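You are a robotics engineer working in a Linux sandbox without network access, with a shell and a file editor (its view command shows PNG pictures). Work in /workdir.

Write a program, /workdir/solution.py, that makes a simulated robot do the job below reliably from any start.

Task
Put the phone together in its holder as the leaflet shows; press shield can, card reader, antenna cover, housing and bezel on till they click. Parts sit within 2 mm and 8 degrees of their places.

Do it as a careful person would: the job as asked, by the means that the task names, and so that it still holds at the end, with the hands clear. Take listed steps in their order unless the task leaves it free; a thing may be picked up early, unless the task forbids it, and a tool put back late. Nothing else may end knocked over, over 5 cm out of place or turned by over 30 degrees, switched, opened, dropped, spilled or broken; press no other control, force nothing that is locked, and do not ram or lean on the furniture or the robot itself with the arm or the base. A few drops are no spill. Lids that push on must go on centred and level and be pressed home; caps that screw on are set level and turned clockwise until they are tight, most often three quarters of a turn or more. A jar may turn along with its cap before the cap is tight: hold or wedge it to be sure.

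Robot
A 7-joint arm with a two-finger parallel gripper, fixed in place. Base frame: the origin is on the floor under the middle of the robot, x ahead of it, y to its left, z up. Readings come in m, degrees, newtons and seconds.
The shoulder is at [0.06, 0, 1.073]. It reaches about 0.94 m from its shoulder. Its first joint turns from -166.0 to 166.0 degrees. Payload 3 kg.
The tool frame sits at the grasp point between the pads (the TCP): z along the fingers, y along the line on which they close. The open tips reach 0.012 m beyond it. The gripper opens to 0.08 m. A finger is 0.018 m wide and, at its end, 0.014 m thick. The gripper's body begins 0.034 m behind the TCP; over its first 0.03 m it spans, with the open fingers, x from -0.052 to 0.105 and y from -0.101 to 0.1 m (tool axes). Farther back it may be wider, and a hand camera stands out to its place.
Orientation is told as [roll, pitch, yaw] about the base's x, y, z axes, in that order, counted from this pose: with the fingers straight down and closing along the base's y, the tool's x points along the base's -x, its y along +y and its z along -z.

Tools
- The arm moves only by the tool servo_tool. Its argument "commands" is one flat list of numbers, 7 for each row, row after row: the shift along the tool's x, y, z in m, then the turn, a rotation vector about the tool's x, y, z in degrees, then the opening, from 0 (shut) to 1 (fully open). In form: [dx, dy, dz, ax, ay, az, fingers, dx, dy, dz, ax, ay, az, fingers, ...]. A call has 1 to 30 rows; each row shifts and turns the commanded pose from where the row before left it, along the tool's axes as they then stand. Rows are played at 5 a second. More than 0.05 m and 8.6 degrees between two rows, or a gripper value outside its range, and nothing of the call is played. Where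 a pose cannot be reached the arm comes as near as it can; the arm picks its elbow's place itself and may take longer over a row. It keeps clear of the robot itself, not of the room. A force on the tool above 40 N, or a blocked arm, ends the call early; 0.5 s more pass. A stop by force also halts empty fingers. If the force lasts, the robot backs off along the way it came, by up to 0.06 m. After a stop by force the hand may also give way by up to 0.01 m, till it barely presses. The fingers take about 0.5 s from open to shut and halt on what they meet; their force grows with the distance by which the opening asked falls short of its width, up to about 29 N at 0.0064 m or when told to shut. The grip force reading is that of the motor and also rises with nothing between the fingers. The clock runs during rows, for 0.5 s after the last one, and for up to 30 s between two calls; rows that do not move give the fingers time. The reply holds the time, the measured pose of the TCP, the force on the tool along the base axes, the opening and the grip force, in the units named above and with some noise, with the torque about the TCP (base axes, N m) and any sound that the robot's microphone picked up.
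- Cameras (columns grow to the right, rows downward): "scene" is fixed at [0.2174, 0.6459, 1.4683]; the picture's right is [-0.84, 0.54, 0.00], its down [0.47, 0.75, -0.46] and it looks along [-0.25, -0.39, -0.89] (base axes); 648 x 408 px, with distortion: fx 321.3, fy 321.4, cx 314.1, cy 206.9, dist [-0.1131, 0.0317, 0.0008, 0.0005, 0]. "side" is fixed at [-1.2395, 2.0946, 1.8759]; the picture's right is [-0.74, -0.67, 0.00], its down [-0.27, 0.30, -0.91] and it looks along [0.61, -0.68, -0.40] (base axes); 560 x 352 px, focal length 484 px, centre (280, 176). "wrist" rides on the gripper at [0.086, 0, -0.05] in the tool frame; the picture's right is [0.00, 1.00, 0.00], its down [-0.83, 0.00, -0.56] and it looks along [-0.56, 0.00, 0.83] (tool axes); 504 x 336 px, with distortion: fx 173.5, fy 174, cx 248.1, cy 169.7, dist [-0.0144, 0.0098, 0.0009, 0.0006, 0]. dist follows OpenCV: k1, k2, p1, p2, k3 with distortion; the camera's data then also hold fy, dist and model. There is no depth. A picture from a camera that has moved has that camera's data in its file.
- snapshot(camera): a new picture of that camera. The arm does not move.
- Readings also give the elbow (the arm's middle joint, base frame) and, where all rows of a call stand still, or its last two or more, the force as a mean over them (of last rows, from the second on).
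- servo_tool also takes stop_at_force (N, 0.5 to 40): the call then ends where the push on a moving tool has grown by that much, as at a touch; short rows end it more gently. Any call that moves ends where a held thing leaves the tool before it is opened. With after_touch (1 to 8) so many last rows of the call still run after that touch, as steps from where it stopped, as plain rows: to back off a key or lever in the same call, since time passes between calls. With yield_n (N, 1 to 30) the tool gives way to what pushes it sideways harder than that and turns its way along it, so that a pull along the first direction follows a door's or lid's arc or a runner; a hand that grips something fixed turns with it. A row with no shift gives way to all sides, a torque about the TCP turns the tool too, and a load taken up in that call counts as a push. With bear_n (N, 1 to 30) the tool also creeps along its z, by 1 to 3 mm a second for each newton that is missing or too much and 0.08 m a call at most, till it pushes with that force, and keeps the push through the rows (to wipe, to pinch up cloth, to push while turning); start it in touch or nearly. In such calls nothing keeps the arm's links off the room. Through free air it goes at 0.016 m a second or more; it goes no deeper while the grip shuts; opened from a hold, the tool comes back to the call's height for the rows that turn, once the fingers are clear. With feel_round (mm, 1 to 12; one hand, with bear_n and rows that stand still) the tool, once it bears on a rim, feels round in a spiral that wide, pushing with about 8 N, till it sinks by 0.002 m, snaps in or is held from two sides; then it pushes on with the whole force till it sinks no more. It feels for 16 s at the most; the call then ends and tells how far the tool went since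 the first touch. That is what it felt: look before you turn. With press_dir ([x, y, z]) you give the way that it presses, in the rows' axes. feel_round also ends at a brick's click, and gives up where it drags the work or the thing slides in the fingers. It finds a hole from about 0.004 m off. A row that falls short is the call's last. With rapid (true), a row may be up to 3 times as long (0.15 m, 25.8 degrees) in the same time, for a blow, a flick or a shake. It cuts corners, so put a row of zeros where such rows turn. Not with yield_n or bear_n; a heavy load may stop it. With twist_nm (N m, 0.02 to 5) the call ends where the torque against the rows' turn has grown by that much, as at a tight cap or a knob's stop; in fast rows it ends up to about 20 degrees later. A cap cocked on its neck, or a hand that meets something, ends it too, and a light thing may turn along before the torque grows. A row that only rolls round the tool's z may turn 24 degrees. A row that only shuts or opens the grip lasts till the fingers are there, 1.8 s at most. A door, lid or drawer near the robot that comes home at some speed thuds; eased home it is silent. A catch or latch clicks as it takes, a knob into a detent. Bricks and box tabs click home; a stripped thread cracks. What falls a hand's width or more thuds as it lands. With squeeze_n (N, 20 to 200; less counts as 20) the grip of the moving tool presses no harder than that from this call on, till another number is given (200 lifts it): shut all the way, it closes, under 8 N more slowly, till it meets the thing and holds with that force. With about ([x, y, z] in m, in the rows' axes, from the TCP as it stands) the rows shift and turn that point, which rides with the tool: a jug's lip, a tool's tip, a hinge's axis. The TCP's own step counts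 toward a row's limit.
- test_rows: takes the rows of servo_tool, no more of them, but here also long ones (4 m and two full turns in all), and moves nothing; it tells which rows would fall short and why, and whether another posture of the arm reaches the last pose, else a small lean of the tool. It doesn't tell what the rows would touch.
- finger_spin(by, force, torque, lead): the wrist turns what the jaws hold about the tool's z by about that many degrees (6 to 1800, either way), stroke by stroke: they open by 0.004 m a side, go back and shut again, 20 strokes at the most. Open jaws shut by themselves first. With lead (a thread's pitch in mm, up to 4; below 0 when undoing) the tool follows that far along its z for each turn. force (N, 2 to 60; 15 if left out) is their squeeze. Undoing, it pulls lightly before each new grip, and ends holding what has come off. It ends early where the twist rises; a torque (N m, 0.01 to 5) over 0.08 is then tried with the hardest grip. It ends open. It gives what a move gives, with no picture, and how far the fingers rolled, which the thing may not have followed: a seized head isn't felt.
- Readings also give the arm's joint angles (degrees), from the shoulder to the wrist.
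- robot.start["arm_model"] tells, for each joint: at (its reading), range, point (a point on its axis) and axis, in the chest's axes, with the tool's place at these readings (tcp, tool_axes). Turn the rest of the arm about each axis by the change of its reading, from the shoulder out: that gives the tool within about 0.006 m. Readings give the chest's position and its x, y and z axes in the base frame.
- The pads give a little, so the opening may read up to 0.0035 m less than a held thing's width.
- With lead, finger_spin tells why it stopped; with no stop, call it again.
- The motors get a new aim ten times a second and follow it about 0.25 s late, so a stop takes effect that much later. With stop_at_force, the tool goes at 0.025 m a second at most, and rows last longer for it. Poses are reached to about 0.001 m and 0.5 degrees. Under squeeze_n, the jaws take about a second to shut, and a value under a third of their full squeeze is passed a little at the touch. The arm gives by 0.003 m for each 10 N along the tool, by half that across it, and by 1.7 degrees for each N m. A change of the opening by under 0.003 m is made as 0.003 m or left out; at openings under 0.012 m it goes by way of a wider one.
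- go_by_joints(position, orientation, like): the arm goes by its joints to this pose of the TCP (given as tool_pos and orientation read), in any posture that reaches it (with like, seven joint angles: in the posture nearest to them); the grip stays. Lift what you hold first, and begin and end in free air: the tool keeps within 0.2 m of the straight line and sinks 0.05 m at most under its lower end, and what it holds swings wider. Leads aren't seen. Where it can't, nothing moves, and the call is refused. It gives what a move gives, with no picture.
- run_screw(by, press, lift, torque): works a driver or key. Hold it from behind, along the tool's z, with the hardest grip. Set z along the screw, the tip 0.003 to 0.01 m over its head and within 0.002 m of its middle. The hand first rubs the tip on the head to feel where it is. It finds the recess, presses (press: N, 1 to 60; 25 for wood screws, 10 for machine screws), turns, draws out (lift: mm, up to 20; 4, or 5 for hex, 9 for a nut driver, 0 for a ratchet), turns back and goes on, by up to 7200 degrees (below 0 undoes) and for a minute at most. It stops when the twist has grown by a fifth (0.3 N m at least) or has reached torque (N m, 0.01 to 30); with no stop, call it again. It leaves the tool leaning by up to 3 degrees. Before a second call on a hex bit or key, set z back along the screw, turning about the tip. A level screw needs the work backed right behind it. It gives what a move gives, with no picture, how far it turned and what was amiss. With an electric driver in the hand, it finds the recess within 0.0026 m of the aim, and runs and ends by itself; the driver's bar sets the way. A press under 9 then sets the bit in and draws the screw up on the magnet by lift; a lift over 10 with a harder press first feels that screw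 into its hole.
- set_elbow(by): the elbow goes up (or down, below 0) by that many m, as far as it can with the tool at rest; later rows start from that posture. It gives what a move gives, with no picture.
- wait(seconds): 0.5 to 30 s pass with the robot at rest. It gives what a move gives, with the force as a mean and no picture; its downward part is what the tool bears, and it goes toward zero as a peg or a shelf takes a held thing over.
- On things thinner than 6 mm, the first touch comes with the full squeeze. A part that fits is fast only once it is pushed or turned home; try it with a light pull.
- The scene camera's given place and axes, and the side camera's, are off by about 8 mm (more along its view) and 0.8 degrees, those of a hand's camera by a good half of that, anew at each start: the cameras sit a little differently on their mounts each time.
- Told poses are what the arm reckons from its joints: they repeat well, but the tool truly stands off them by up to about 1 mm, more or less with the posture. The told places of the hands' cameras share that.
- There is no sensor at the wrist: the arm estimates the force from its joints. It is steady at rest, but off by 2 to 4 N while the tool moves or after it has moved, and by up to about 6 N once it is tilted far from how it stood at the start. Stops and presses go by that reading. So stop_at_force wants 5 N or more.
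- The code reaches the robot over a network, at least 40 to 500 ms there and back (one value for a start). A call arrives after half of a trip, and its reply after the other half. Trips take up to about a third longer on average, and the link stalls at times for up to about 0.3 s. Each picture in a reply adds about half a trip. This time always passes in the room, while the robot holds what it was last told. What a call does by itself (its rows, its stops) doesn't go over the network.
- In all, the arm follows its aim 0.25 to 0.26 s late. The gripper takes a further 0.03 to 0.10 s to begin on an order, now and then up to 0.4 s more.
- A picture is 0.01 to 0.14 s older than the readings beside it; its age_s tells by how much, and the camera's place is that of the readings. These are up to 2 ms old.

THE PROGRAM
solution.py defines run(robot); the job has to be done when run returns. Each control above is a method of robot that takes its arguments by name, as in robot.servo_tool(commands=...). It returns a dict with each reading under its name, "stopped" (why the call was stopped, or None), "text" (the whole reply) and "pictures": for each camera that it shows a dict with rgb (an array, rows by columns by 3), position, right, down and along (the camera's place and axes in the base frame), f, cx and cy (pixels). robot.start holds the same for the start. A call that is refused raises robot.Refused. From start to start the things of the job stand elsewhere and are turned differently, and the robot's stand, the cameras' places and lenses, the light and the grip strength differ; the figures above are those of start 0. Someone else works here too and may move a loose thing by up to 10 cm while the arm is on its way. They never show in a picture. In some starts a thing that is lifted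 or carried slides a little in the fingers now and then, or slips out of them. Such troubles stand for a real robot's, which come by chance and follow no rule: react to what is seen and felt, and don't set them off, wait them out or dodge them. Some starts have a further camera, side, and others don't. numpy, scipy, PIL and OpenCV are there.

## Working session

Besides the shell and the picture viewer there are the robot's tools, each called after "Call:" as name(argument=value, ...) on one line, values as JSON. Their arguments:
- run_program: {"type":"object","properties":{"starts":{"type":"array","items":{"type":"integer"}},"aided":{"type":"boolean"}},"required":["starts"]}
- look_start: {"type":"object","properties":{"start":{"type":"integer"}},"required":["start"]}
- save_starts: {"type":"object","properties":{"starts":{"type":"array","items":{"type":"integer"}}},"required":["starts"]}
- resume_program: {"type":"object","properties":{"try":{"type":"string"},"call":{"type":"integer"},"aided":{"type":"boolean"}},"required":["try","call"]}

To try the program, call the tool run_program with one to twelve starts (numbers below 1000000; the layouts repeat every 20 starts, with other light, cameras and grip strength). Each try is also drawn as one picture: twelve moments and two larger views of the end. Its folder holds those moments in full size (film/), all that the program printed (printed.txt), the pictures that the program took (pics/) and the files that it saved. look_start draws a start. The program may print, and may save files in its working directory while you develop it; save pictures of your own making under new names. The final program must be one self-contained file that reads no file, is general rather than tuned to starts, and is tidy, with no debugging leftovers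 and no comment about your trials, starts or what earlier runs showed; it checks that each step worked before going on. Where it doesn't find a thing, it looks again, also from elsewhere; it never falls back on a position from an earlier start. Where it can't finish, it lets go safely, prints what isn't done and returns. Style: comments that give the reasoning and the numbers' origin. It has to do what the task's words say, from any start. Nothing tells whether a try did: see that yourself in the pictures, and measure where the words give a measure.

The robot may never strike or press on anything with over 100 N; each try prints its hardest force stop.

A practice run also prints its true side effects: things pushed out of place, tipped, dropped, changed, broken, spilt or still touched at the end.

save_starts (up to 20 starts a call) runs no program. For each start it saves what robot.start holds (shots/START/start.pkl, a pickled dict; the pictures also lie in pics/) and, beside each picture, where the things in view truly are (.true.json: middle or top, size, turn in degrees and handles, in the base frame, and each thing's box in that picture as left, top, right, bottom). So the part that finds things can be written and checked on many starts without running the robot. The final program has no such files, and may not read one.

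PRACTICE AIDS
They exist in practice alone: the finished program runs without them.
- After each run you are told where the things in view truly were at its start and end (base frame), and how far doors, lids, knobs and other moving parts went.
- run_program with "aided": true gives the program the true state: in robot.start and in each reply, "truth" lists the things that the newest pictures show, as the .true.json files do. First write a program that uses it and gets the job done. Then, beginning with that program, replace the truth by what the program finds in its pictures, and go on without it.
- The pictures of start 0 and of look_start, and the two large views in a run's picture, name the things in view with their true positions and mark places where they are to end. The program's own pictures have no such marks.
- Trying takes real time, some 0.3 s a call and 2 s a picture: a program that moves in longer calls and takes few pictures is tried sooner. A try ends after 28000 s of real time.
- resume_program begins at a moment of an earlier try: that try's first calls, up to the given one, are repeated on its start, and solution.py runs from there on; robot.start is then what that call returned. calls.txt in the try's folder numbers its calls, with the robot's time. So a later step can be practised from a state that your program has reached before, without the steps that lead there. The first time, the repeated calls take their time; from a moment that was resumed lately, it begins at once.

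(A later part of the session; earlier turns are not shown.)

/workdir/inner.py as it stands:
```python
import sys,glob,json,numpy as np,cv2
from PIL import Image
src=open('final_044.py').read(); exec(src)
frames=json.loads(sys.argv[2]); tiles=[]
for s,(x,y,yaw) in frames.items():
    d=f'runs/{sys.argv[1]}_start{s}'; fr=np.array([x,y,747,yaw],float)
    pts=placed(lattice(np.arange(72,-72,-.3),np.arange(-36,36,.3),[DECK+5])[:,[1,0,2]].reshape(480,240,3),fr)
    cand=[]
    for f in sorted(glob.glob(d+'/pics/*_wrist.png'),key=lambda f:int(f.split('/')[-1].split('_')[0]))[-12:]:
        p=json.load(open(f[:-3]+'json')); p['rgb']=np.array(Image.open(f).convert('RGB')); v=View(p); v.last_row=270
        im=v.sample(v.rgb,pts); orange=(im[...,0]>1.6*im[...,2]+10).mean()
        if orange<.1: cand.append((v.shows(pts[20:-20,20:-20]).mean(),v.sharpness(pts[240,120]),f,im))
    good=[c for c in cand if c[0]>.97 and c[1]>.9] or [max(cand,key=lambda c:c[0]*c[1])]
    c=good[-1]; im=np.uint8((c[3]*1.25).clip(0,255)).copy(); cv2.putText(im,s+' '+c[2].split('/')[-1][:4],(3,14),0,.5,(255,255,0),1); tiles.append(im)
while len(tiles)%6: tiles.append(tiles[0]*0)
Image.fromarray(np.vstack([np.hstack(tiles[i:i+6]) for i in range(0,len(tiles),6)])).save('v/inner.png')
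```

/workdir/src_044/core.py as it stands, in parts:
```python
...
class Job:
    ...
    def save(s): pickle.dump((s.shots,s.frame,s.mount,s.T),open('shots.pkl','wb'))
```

View /workdir/v/inner.png

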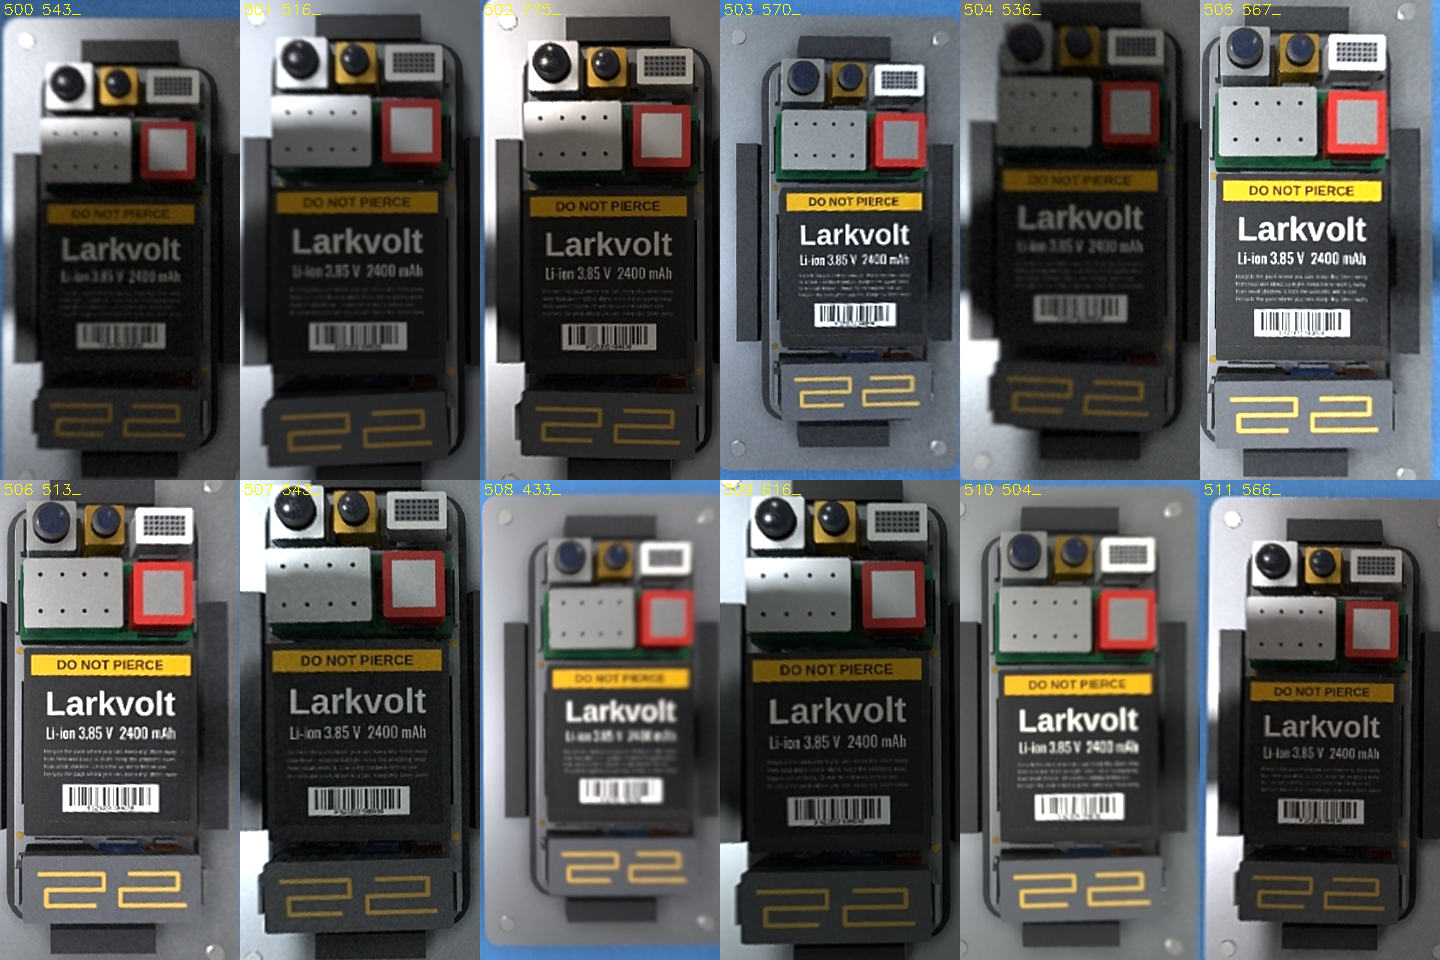

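Call:
run_program(starts=[512,513,514,515,516,517,518,519,522,523,534,537], aided=false)

```text
start 512: the program ran to its end; ended at 955 s after 534 calls; force stops 0; side effects: none; picture: runs/045_start512/film.png
truly, at the start (base frame, m): main camera middle [0.352, 0.363, 0.751], turned -135.0 degrees; small camera middle [0.345, 0.491, 0.751], turned -105.0 degrees; earpiece middle [0.257, 0.335, 0.75], turned -104.0 degrees; loudspeaker middle [0.211, 0.4, 0.75], turned 0.0 degrees; charging port middle [0.383, 0.496, 0.749], turned -127.0 degrees; haptic motor middle [0.376, 0.344, 0.75], turned 43.0 degrees; main board middle [0.046, 0.555, 0.75], turned 87.0 degrees; pouch battery middle [0.202, 0.607, 0.751], turned 34.0 degrees; shield can middle [0.31, 0.4, 0.749], turned 134.0 degrees; card reader middle [0.276, 0.642, 0.749], turned 26.0 degrees; antenna cover middle [0.175, 0.531, 0.749], turned 0.0 degrees; back housing middle [0.12, 0.636, 0.754], turned -45.0 degrees; camera bezel middle [0.354, 0.571, 0.75], turned 90.0 degrees; phone frame middle [0.251, 0.506, 0.774], turned -45.0 degrees; work tray middle [0.251, 0.506, 0.756], turned -45.0 degrees
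truly, at the end (base frame, m): main board middle [0.273, 0.528, 0.777], turned -45.0 degrees; pouch battery middle [0.245, 0.499, 0.778], turned -45.0 degrees; back housing middle [0.251, 0.506, 0.779], turned -45.0 degrees; camera bezel middle [0.282, 0.55, 0.787], turned -46.0 degrees; phone frame middle [0.251, 0.506, 0.774], turned -45.0 degrees; work tray middle [0.251, 0.506, 0.756], turned -45.0 degrees; phone leaflet middle [0.443, 0.758, 0.873], turned -34.0 degrees
back housing: stopped in row 7: the held thing left the tool; the commanded pose is now the measured one

start 513: the program ran to its end; ended at 965 s after 506 calls; force stops 1, the hardest at 40 N; side effects: none; picture: runs/045_start513/film.png
truly, at the start (base frame, m): main camera middle [0.637, 0.347, 0.751], turned 147.0 degrees; small camera middle [0.59, 0.601, 0.751], turned -58.0 degrees; earpiece middle [0.592, 0.315, 0.75], turned -83.0 degrees; loudspeaker middle [0.699, 0.431, 0.75], turned -61.0 degrees; charging port middle [0.59, 0.395, 0.749], turned -69.0 degrees; haptic motor middle [0.717, 0.362, 0.75], turned 40.0 degrees; main board middle [0.508, 0.525, 0.75], turned 96.0 degrees; pouch battery middle [0.54, 0.584, 0.751], turned -45.0 degrees; shield can middle [0.529, 0.365, 0.749], turned 171.0 degrees; card reader middle [0.623, 0.265, 0.749], turned -148.0 degrees; antenna cover middle [0.447, 0.491, 0.749], turned -45.0 degrees; back housing middle [0.438, 0.601, 0.754], turned -45.0 degrees; camera bezel middle [0.661, 0.291, 0.75], turned -45.0 degrees; phone frame middle [0.569, 0.47, 0.774], turned -45.0 degrees; work tray middle [0.569, 0.47, 0.756], turned -45.0 degrees
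truly, at the end (base frame, m): pouch battery middle [0.563, 0.464, 0.778], turned -45.0 degrees; back housing middle [0.57, 0.471, 0.779], turned -45.0 degrees; camera bezel middle [0.6, 0.514, 0.787], turned -45.0 degrees; phone frame middle [0.57, 0.471, 0.774], turned -45.0 degrees; work tray middle [0.569, 0.47, 0.756], turned -45.0 degrees; phone leaflet middle [0.764, 0.723, 0.873], turned -43.0 degrees

start 514: the program ran to its end; ended at 1062 s after 568 calls; force stops 0; side effects: none; picture: runs/045_start514/film.png
truly, at the start (base frame, m): main camera middle [0.382, 0.464, 0.751], turned 18.0 degrees; small camera middle [0.429, 0.619, 0.751], turned 57.0 degrees; earpiece middle [0.553, 0.513, 0.75], turned 60.0 degrees; loudspeaker middle [0.296, 0.46, 0.75], turned -115.0 degrees; charging port middle [0.379, 0.662, 0.749], turned 145.0 degrees; haptic motor middle [0.361, 0.374, 0.75], turned -4.0 degrees; main board middle [0.242, 0.648, 0.75], turned -69.0 degrees; pouch battery middle [0.293, 0.69, 0.751], turned -45.0 degrees; shield can middle [0.462, 0.518, 0.749], turned 133.0 degrees; card reader middle [0.492, 0.563, 0.749], turned -112.0 degrees; antenna cover middle [0.233, 0.508, 0.749], turned -77.0 degrees; back housing middle [0.191, 0.707, 0.754], turned -45.0 degrees; camera bezel middle [0.412, 0.424, 0.75], turned 79.0 degrees; phone frame middle [0.322, 0.576, 0.774], turned -45.0 degrees; work tray middle [0.322, 0.576, 0.756], turned -45.0 degrees
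truly, at the end (base frame, m): main camera middle [0.347, 0.626, 0.778], turned -45.0 degrees; loudspeaker middle [0.278, 0.553, 0.777], turned 135.0 degrees; haptic motor middle [0.3, 0.53, 0.777], turned 135.0 degrees; main board middle [0.344, 0.599, 0.777], turned -45.0 degrees; pouch battery middle [0.315, 0.571, 0.778], turned -45.0 degrees; shield can middle [0.337, 0.606, 0.78], turned -46.0 degrees; card reader middle [0.354, 0.589, 0.78], turned -45.0 degrees; antenna cover middle [0.288, 0.543, 0.782], turned -44.0 degrees; back housing middle [0.322, 0.577, 0.779], turned -45.0 degrees; camera bezel middle [0.353, 0.62, 0.787], turned -45.0 degrees; phone frame middle [0.322, 0.577, 0.774], turned -45.0 degrees; work tray middle [0.322, 0.576, 0.756], turned -45.0 degrees; phone leaflet middle [0.426, 0.823, 0.873], turned -48.0 degrees
antenna cover: the fingers are empty

start 515: the program ran to its end; ended at 955 s after 532 calls; force stops 1, the hardest at 40 N; side effects: none; picture: runs/045_start515/film.png
truly, at the start (base frame, m): main camera middle [0.049, 0.566, 0.751], turned -34.0 degrees; earpiece middle [0.292, 0.299, 0.75], turned 118.0 degrees; loudspeaker middle [0.378, 0.508, 0.75], turned 108.0 degrees; charging port middle [0.366, 0.442, 0.749], turned -51.0 degrees; haptic motor middle [0.339, 0.559, 0.75], turned 148.0 degrees; main board middle [0.1, 0.497, 0.75], turned -51.0 degrees; pouch battery middle [0.222, 0.619, 0.751], turned -45.0 degrees; shield can middle [0.318, 0.403, 0.749], turned 47.0 degrees; card reader middle [0.303, 0.614, 0.749], turned 153.0 degrees; antenna cover middle [0.158, 0.54, 0.749], turned -168.0 degrees; back housing middle [0.12, 0.636, 0.754], turned -45.0 degrees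; camera bezel middle [0.223, 0.37, 0.75], turned -53.0 degrees; phone frame middle [0.251, 0.506, 0.774], turned -45.0 degrees; work tray middle [0.251, 0.506, 0.756], turned -45.0 degrees
truly, at the end (base frame, m): pouch battery middle [0.245, 0.499, 0.778], turned -45.0 degrees; back housing middle [0.251, 0.506, 0.779], turned -45.0 degrees; camera bezel middle [0.282, 0.549, 0.787], turned -45.0 degrees; phone frame middle [0.251, 0.506, 0.774], turned -45.0 degrees; work tray middle [0.251, 0.506, 0.756], turned -45.0 degrees; phone leaflet middle [0.483, 0.71, 0.873], turned -53.0 degrees

start 516: the program ran to its end; ended at 980 s after 559 calls; force stops 0; side effects: none; picture: runs/045_start516/film.png
truly, at the start (base frame, m): main camera middle [0.334, 0.639, 0.751], turned -129.0 degrees; small camera middle [0.368, 0.321, 0.751], turned -87.0 degrees; earpiece middle [0.394, 0.291, 0.75], turned -41.0 degrees; loudspeaker middle [0.515, 0.327, 0.75], turned -89.0 degrees; charging port middle [0.547, 0.385, 0.749], turned 57.0 degrees; haptic motor middle [0.564, 0.31, 0.75], turned 11.0 degrees; main board middle [0.31, 0.496, 0.75], turned -45.0 degrees; pouch battery middle [0.363, 0.549, 0.751], turned -45.0 degrees; shield can middle [0.429, 0.241, 0.749], turned -135.0 degrees; card reader middle [0.388, 0.596, 0.749], turned 33.0 degrees; antenna cover middle [0.27, 0.455, 0.749], turned -45.0 degrees; back housing middle [0.262, 0.566, 0.754], turned -45.0 degrees; camera bezel middle [0.331, 0.344, 0.75], turned 136.0 degrees; phone frame middle [0.392, 0.435, 0.774], turned -45.0 degrees; work tray middle [0.392, 0.435, 0.756], turned -45.0 degrees
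truly, at the end (base frame, m): pouch battery middle [0.386, 0.429, 0.778], turned -45.0 degrees; back housing middle [0.393, 0.435, 0.779], turned -45.0 degrees; camera bezel middle [0.423, 0.479, 0.787], turned -45.0 degrees; phone frame middle [0.393, 0.435, 0.774], turned -45.0 degrees; work tray middle [0.393, 0.435, 0.756], turned -45.0 degrees; phone leaflet middle [0.639, 0.585, 0.873], turned -42.0 degrees
shield can: stopped in row 2: the held thing left the tool; the commanded pose is now the measured one

start 517: the program ran to its end; ended at 998 s after 512 calls; force stops 1, the hardest at 40 N; side effects: none; picture: runs/045_start517/film.png
truly, at the start (base frame, m): main camera middle [0.355, 0.366, 0.751], turned 78.0 degrees; small camera middle [0.281, 0.378, 0.751], turned -154.0 degrees; earpiece middle [0.437, 0.296, 0.75], turned 79.0 degrees; loudspeaker middle [0.38, 0.31, 0.75], turned -135.0 degrees; charging port middle [0.453, 0.539, 0.749], turned -131.0 degrees; haptic motor middle [0.433, 0.376, 0.75], turned 179.0 degrees; main board middle [0.178, 0.492, 0.75], turned 124.0 degrees; pouch battery middle [0.328, 0.584, 0.751], turned -45.0 degrees; shield can middle [0.525, 0.445, 0.749], turned 25.0 degrees; card reader middle [0.455, 0.407, 0.749], turned 28.0 degrees; antenna cover middle [0.284, 0.486, 0.749], turned -150.0 degrees; back housing middle [0.226, 0.601, 0.754], turned -45.0 degrees; camera bezel middle [0.421, 0.573, 0.75], turned -45.0 degrees
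truly, at the end (base frame, m): pouch battery middle [0.351, 0.464, 0.778], turned -45.0 degrees; back housing middle [0.357, 0.471, 0.779], turned -45.0 degrees; camera bezel middle [0.388, 0.514, 0.787], turned -45.0 degrees; phone frame middle [0.357, 0.471, 0.774], turned -45.0 degrees; work tray middle [0.357, 0.47, 0.756], turned -45.0 degrees; phone leaflet middle [0.628, 0.603, 0.873], turned -33.0 degrees

start 518: the program ran to its end; ended at 941 s after 527 calls; force stops 0; side effects: none; picture: runs/045_start518/film.png
truly, at the start (base frame, m): main camera middle [0.469, 0.494, 0.751], turned -61.0 degrees; small camera middle [0.279, 0.753, 0.751], turned -140.0 degrees; earpiece middle [0.363, 0.677, 0.75], turned -58.0 degrees; loudspeaker middle [0.521, 0.523, 0.75], turned 108.0 degrees; charging port middle [0.404, 0.642, 0.749], turned 32.0 degrees; haptic motor middle [0.339, 0.423, 0.75], turned 16.0 degrees; main board middle [0.26, 0.622, 0.75], turned 31.0 degrees; pouch battery middle [0.293, 0.69, 0.751], turned -45.0 degrees; shield can middle [0.263, 0.486, 0.749], turned 96.0 degrees; card reader middle [0.399, 0.376, 0.749], turned 124.0 degrees; antenna cover middle [0.17, 0.578, 0.749], turned -112.0 degrees; back housing middle [0.182, 0.679, 0.754], turned -44.0 degrees; camera bezel middle [0.459, 0.532, 0.75], turned -134.0 degrees; phone frame middle [0.322, 0.576, 0.774], turned -45.0 degrees; work tray middle [0.322, 0.576, 0.756], turned -45.0 degrees
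truly, at the end (base frame, m): pouch battery middle [0.316, 0.57, 0.778], turned -45.0 degrees; back housing middle [0.322, 0.577, 0.779], turned -45.0 degrees; camera bezel middle [0.353, 0.62, 0.787], turned -45.0 degrees; phone frame middle [0.322, 0.577, 0.774], turned -45.0 degrees; work tray middle [0.322, 0.576, 0.756], turned -45.0 degrees; phone leaflet middle [0.578, 0.736, 0.873], turned -54.0 degrees

start 519: the program ran to its end; ended at 1084 s after 573 calls; force stops 1, the hardest at 40 N; side effects: none; picture: runs/045_start519/film.png
truly, at the start (base frame, m): main camera middle [0.245, 0.643, 0.751], turned -33.0 degrees; small camera middle [0.457, 0.444, 0.751], turned -168.0 degrees; earpiece middle [0.354, 0.242, 0.75], turned 13.0 degrees; loudspeaker middle [0.433, 0.373, 0.75], turned -73.0 degrees; charging port middle [0.332, 0.271, 0.749], turned -117.0 degrees; haptic motor middle [0.388, 0.418, 0.75], turned 93.0 degrees; main board middle [0.247, 0.469, 0.75], turned 166.0 degrees; pouch battery middle [0.301, 0.559, 0.751], turned -24.0 degrees; shield can middle [0.425, 0.48, 0.749], turned 71.0 degrees; card reader middle [0.468, 0.339, 0.749], turned -137.0 degrees; antenna cover middle [0.188, 0.41, 0.749], turned 2.0 degrees; back housing middle [0.191, 0.566, 0.754], turned -45.0 degrees; camera bezel middle [0.488, 0.397, 0.75], turned -164.0 degrees; phone frame middle [0.322, 0.435, 0.774], turned -45.0 degrees; work tray middle [0.322, 0.435, 0.756], turned -45.0 degrees
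truly, at the end (base frame, m): back housing middle [0.322, 0.435, 0.779], turned -45.0 degrees; camera bezel middle [0.353, 0.479, 0.787], turned -45.0 degrees; phone frame middle [0.322, 0.435, 0.774], turned -45.0 degrees; work tray middle [0.322, 0.435, 0.756], turned -45.0 degrees; phone leaflet middle [0.531, 0.625, 0.873], turned -48.0 degrees
haptic motor: the fingers are empty

start 522: the program ran to its end; ended at 1140 s after 605 calls; force stops 1, the hardest at 40 N; side effects: none; picture: runs/045_start522/film.png
truly, at the start (base frame, m): main camera middle [0.64, 0.084, 0.751], turned 59.0 degrees; small camera middle [0.646, 0.223, 0.751], turned 108.0 degrees; earpiece middle [0.427, 0.033, 0.75], turned -98.0 degrees; loudspeaker middle [0.435, 0.075, 0.75], turned -139.0 degrees; charging port middle [0.596, 0.113, 0.749], turned 25.0 degrees; haptic motor middle [0.418, 0.122, 0.75], turned -177.0 degrees; main board middle [0.61, 0.357, 0.75], turned -20.0 degrees; pouch battery middle [0.592, 0.263, 0.751], turned 8.0 degrees; shield can middle [0.638, 0.18, 0.749], turned -179.0 degrees; card reader middle [0.553, 0.091, 0.749], turned -172.0 degrees; antenna cover middle [0.519, 0.292, 0.749], turned -153.0 degrees; back housing middle [0.501, 0.363, 0.754], turned 94.0 degrees; camera bezel middle [0.653, 0.036, 0.75], turned -169.0 degrees; phone frame middle [0.535, 0.18, 0.774], turned -90.0 degrees; work tray middle [0.535, 0.18, 0.756], turned -90.0 degrees; phone leaflet middle [0.811, 0.12, 0.873], turned -91.0 degrees
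truly, at the end (base frame, m): pouch battery middle [0.527, 0.18, 0.778], turned -90.0 degrees; back housing middle [0.535, 0.18, 0.779], turned -90.0 degrees; camera bezel middle [0.588, 0.189, 0.787], turned -90.0 degrees; phone frame middle [0.535, 0.18, 0.774], turned -90.0 degrees; work tray middle [0.535, 0.18, 0.756], turned -90.0 degrees; phone leaflet middle [0.811, 0.12, 0.873], turned -91.0 degrees
pouch battery: stopped in row 12: the held thing left the tool; the commanded pose is now the measured one

start 523: the program ran to its end; ended at 1354 s after 704 calls; force stops 2, the hardest at 40 N; side effects: none; picture: runs/045_start523/film.png
truly, at the start (base frame, m): main camera middle [0.646, -0.065, 0.751], turned 127.0 degrees; small camera middle [0.571, -0.016, 0.751], turned -141.0 degrees; earpiece middle [0.654, 0.083, 0.75], turned -90.0 degrees; loudspeaker middle [0.432, 0.019, 0.75], turned -58.0 degrees; charging port middle [0.542, -0.113, 0.749], turned 88.0 degrees; haptic motor middle [0.64, 0.197, 0.75], turned 14.0 degrees; main board middle [0.509, 0.157, 0.75], turned -54.0 degrees; pouch battery middle [0.595, 0.181, 0.751], turned -90.0 degrees; shield can middle [0.519, 0.013, 0.749], turned 70.0 degrees; card reader middle [0.434, -0.111, 0.749], turned 43.0 degrees; antenna cover middle [0.463, 0.181, 0.749], turned -90.0 degrees; back housing middle [0.535, 0.265, 0.754], turned -90.0 degrees; camera bezel middle [0.447, -0.036, 0.75], turned 77.0 degrees; phone frame middle [0.535, 0.08, 0.774], turned -90.0 degrees; work tray middle [0.535, 0.08, 0.756], turned -90.0 degrees; phone leaflet middle [0.818, -0.045, 0.873], turned -80.0 degrees
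truly, at the end (base frame, m): main board middle [0.567, 0.081, 0.777], turned -90.0 degrees; pouch battery middle [0.526, 0.081, 0.778], turned -90.0 degrees; back housing middle [0.535, 0.081, 0.779], turned -90.0 degrees; camera bezel middle [0.588, 0.09, 0.787], turned -90.0 degrees; phone frame middle [0.535, 0.081, 0.774], turned -90.0 degrees; work tray middle [0.535, 0.08, 0.756], turned -90.0 degrees; phone leaflet middle [0.818, -0.045, 0.873], turned -80.0 degrees
shield can: stopped in row 4: the held thing left the tool; the commanded pose is now the measured one

start 534: the program ran to its end; ended at 1049 s after 518 calls; force stops 1, the hardest at 40 N; side effects: none; picture: runs/045_start534/film.png
truly, at the start (base frame, m): main camera middle [0.382, 0.464, 0.751], turned 18.0 degrees; small camera middle [0.429, 0.619, 0.751], turned 57.0 degrees; earpiece middle [0.553, 0.513, 0.75], turned 60.0 degrees; loudspeaker middle [0.296, 0.46, 0.75], turned -115.0 degrees; charging port middle [0.379, 0.662, 0.749], turned 145.0 degrees; haptic motor middle [0.361, 0.374, 0.75], turned -4.0 degrees; main board middle [0.242, 0.648, 0.75], turned -69.0 degrees; pouch battery middle [0.293, 0.69, 0.751], turned -45.0 degrees; shield can middle [0.462, 0.518, 0.749], turned 133.0 degrees; card reader middle [0.492, 0.563, 0.749], turned -112.0 degrees; antenna cover middle [0.233, 0.508, 0.749], turned -77.0 degrees; back housing middle [0.191, 0.707, 0.754], turned -45.0 degrees; camera bezel middle [0.412, 0.424, 0.75], turned 79.0 degrees; phone frame middle [0.322, 0.576, 0.774], turned -45.0 degrees; work tray middle [0.322, 0.576, 0.756], turned -45.0 degrees
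truly, at the end (base frame, m): main camera middle [0.347, 0.625, 0.778], turned -45.0 degrees; loudspeaker middle [0.278, 0.553, 0.777], turned -46.0 degrees; haptic motor middle [0.3, 0.53, 0.777], turned 135.0 degrees; main board middle [0.344, 0.599, 0.777], turned -45.0 degrees; pouch battery middle [0.316, 0.57, 0.778], turned -45.0 degrees; shield can middle [0.337, 0.606, 0.78], turned 134.0 degrees; card reader middle [0.354, 0.588, 0.78], turned 135.0 degrees; antenna cover middle [0.288, 0.543, 0.782], turned 135.0 degrees; back housing middle [0.322, 0.577, 0.779], turned -45.0 degrees; camera bezel middle [0.352, 0.621, 0.787], turned -45.0 degrees; phone frame middle [0.322, 0.577, 0.774], turned -45.0 degrees; work tray middle [0.322, 0.576, 0.756], turned -45.0 degrees; phone leaflet middle [0.426, 0.823, 0.873], turned -48.0 degrees

start 537: the program ran to its end; ended at 993 s after 514 calls; force stops 0; side effects: none; picture: runs/045_start537/film.png
truly, at the start (base frame, m): main camera middle [0.355, 0.366, 0.751], turned 78.0 degrees; small camera middle [0.281, 0.378, 0.751], turned -154.0 degrees; earpiece middle [0.437, 0.296, 0.75], turned 79.0 degrees; loudspeaker middle [0.38, 0.31, 0.75], turned -135.0 degrees; charging port middle [0.453, 0.539, 0.749], turned -131.0 degrees; haptic motor middle [0.433, 0.376, 0.75], turned 179.0 degrees; main board middle [0.178, 0.492, 0.75], turned 124.0 degrees; pouch battery middle [0.328, 0.584, 0.751], turned -45.0 degrees; shield can middle [0.525, 0.445, 0.749], turned 25.0 degrees; card reader middle [0.455, 0.407, 0.749], turned 28.0 degrees; antenna cover middle [0.284, 0.486, 0.749], turned -150.0 degrees; back housing middle [0.226, 0.601, 0.754], turned -45.0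 degrees; camera bezel middle [0.421, 0.573, 0.75], turned -45.0 degrees; phone frame middle [0.357, 0.47, 0.774], turned -45.0 degrees; work tray middle [0.357, 0.47, 0.756], turned -45.0 degrees
truly, at the end (base frame, m): pouch battery middle [0.351, 0.465, 0.778], turned -45.0 degrees; back housing middle [0.357, 0.471, 0.779], turned -45.0 degrees; camera bezel middle [0.388, 0.514, 0.787], turned -45.0 degrees; phone frame middle [0.357, 0.471, 0.774], turned -45.0 degrees; work tray middle [0.357, 0.47, 0.756], turned -45.0 degrees; phone leaflet middle [0.628, 0.603, 0.873], turned -33.0 degrees
```

```bash
cd /workdir && python inner.py 045 '{"512":[251,506,-45],"513":[570,471,-45],"514":[322,577,-45],"515":[251,506,-45],"516":[393,435,-45],"517":[357,471,-45],"518":[322,577,-45],"519":[322,435,-45],"522":[535,180,-90],"523":[535,81,-90],"534":[322,577,-45],"537":[357,471,-45]}'; for d in runs/045_*; do echo "$d: $(cat $d/printed.txt | tr '\n' ';' | cut -c1-200)"; done; md5sum solution.py final_044.py runs/045_start537/solution.py; python - <<'E'
import glob,numpy as np
from PIL import Image,ImageDraw
T=[]
for d in sorted(glob.glob('runs/044_*')+glob.glob('runs/045_*')):
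    im=Image.open(d+'/film.png').convert('RGB'); w,h=im.size
    t=im.crop((660,600,1260,1000)).resize((300,200)); ImageDraw.Draw(t).text((3,3),d[-3:],fill=(255,0,0)); T.append(np.array(t))
Image.fromarray(np.vstack([np.hstack(T[i:i+6]) for i in range(0,24,6)])).save('v/ends.png')
E
```

```text
runs/045_start512: back housing: stopped in row 7: the held thing left the tool; the commanded pose is now the measured one;
runs/045_start513: 
runs/045_start514: antenna cover: the fingers are empty;
runs/045_start515: 
runs/045_start516: shield can: stopped in row 2: the held thing left the tool; the commanded pose is now the measured one;
runs/045_start517: 
runs/045_start518: 
runs/045_start519: haptic motor: the fingers are empty;
runs/045_start522: pouch battery: stopped in row 12: the held thing left the tool; the commanded pose is now the measured one;
runs/045_start523: shield can: stopped in row 4: the held thing left the tool; the commanded pose is now the measured one;
runs/045_start534: 
runs/045_start537: 
082252beb9aff275e5e50f372694d408  solution.py
082252beb9aff275e5e50f372694d408  final_044.py
082252beb9aff275e5e50f372694d408  runs/045_start537/solution.py
```

View /workdir/v/inner.png

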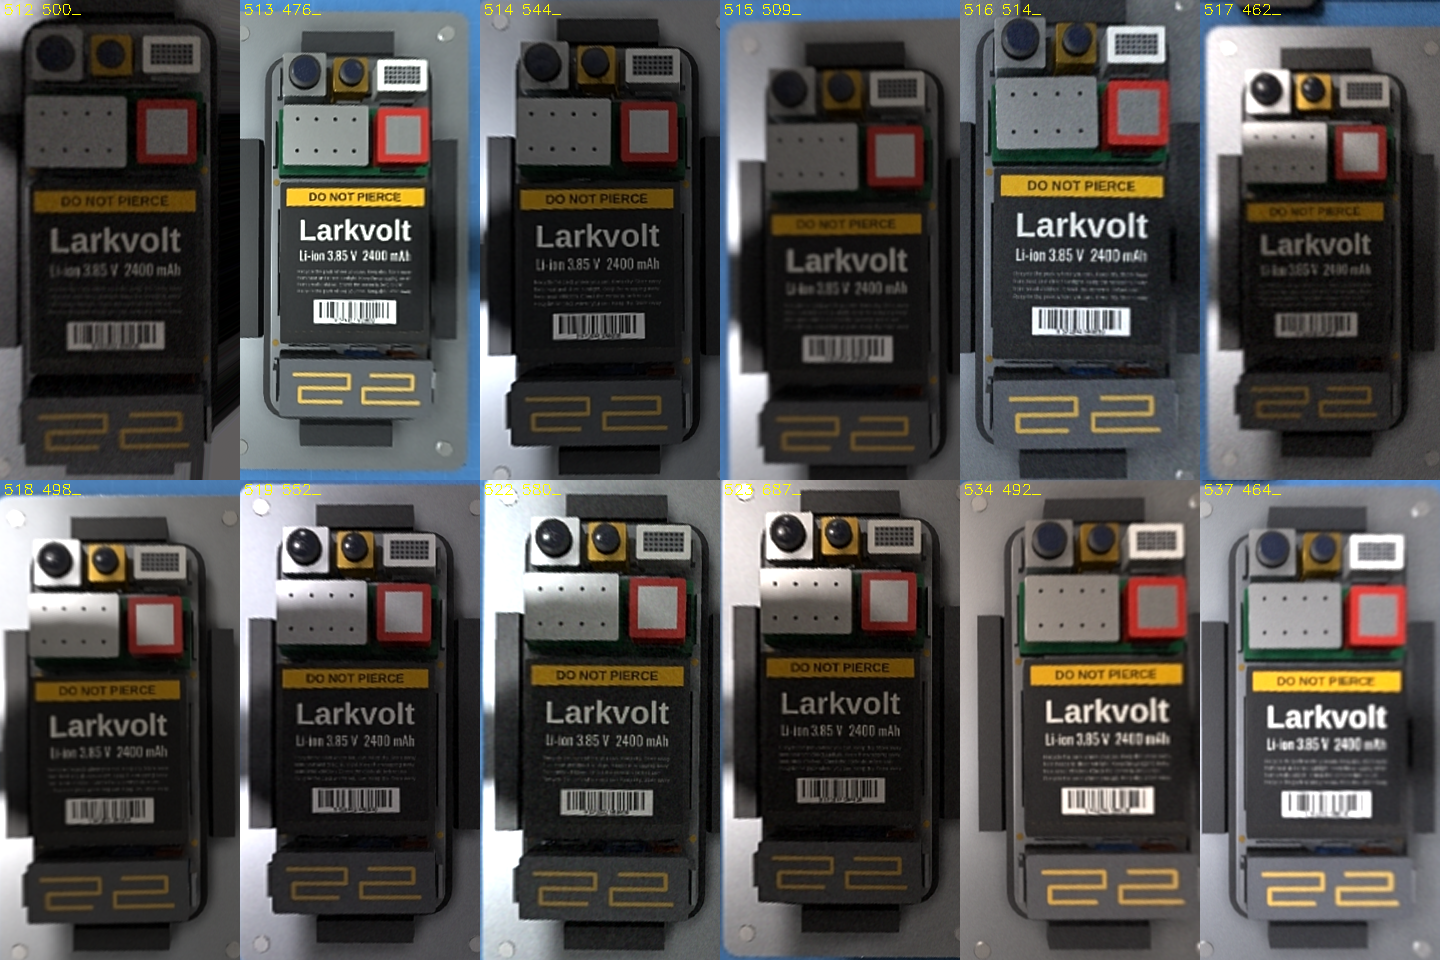

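View /workdir/v/ends.png

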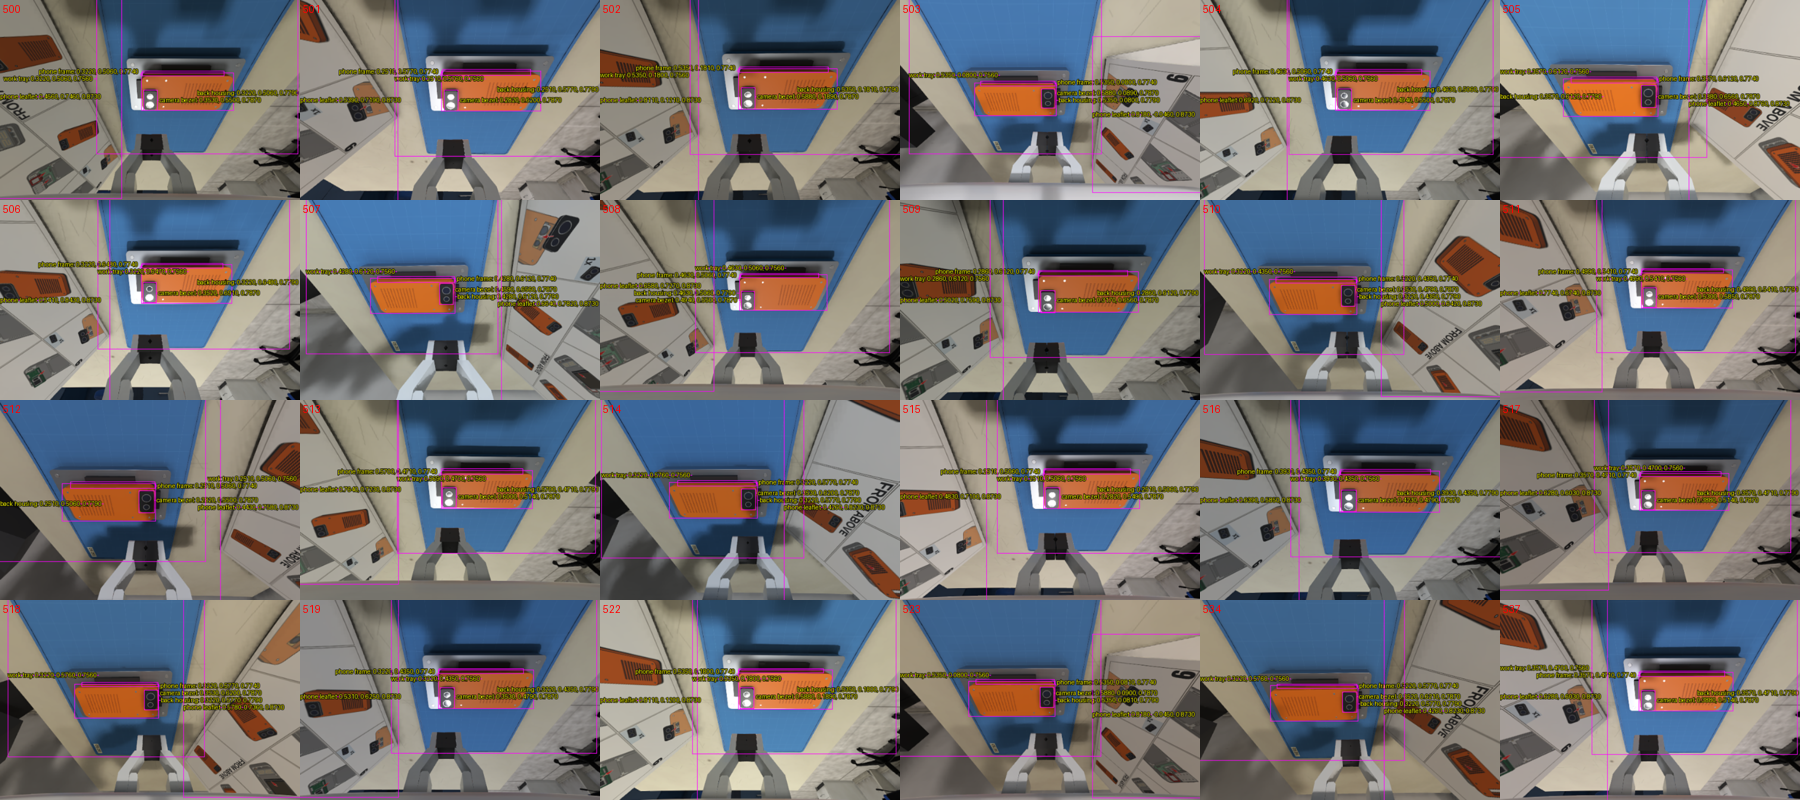

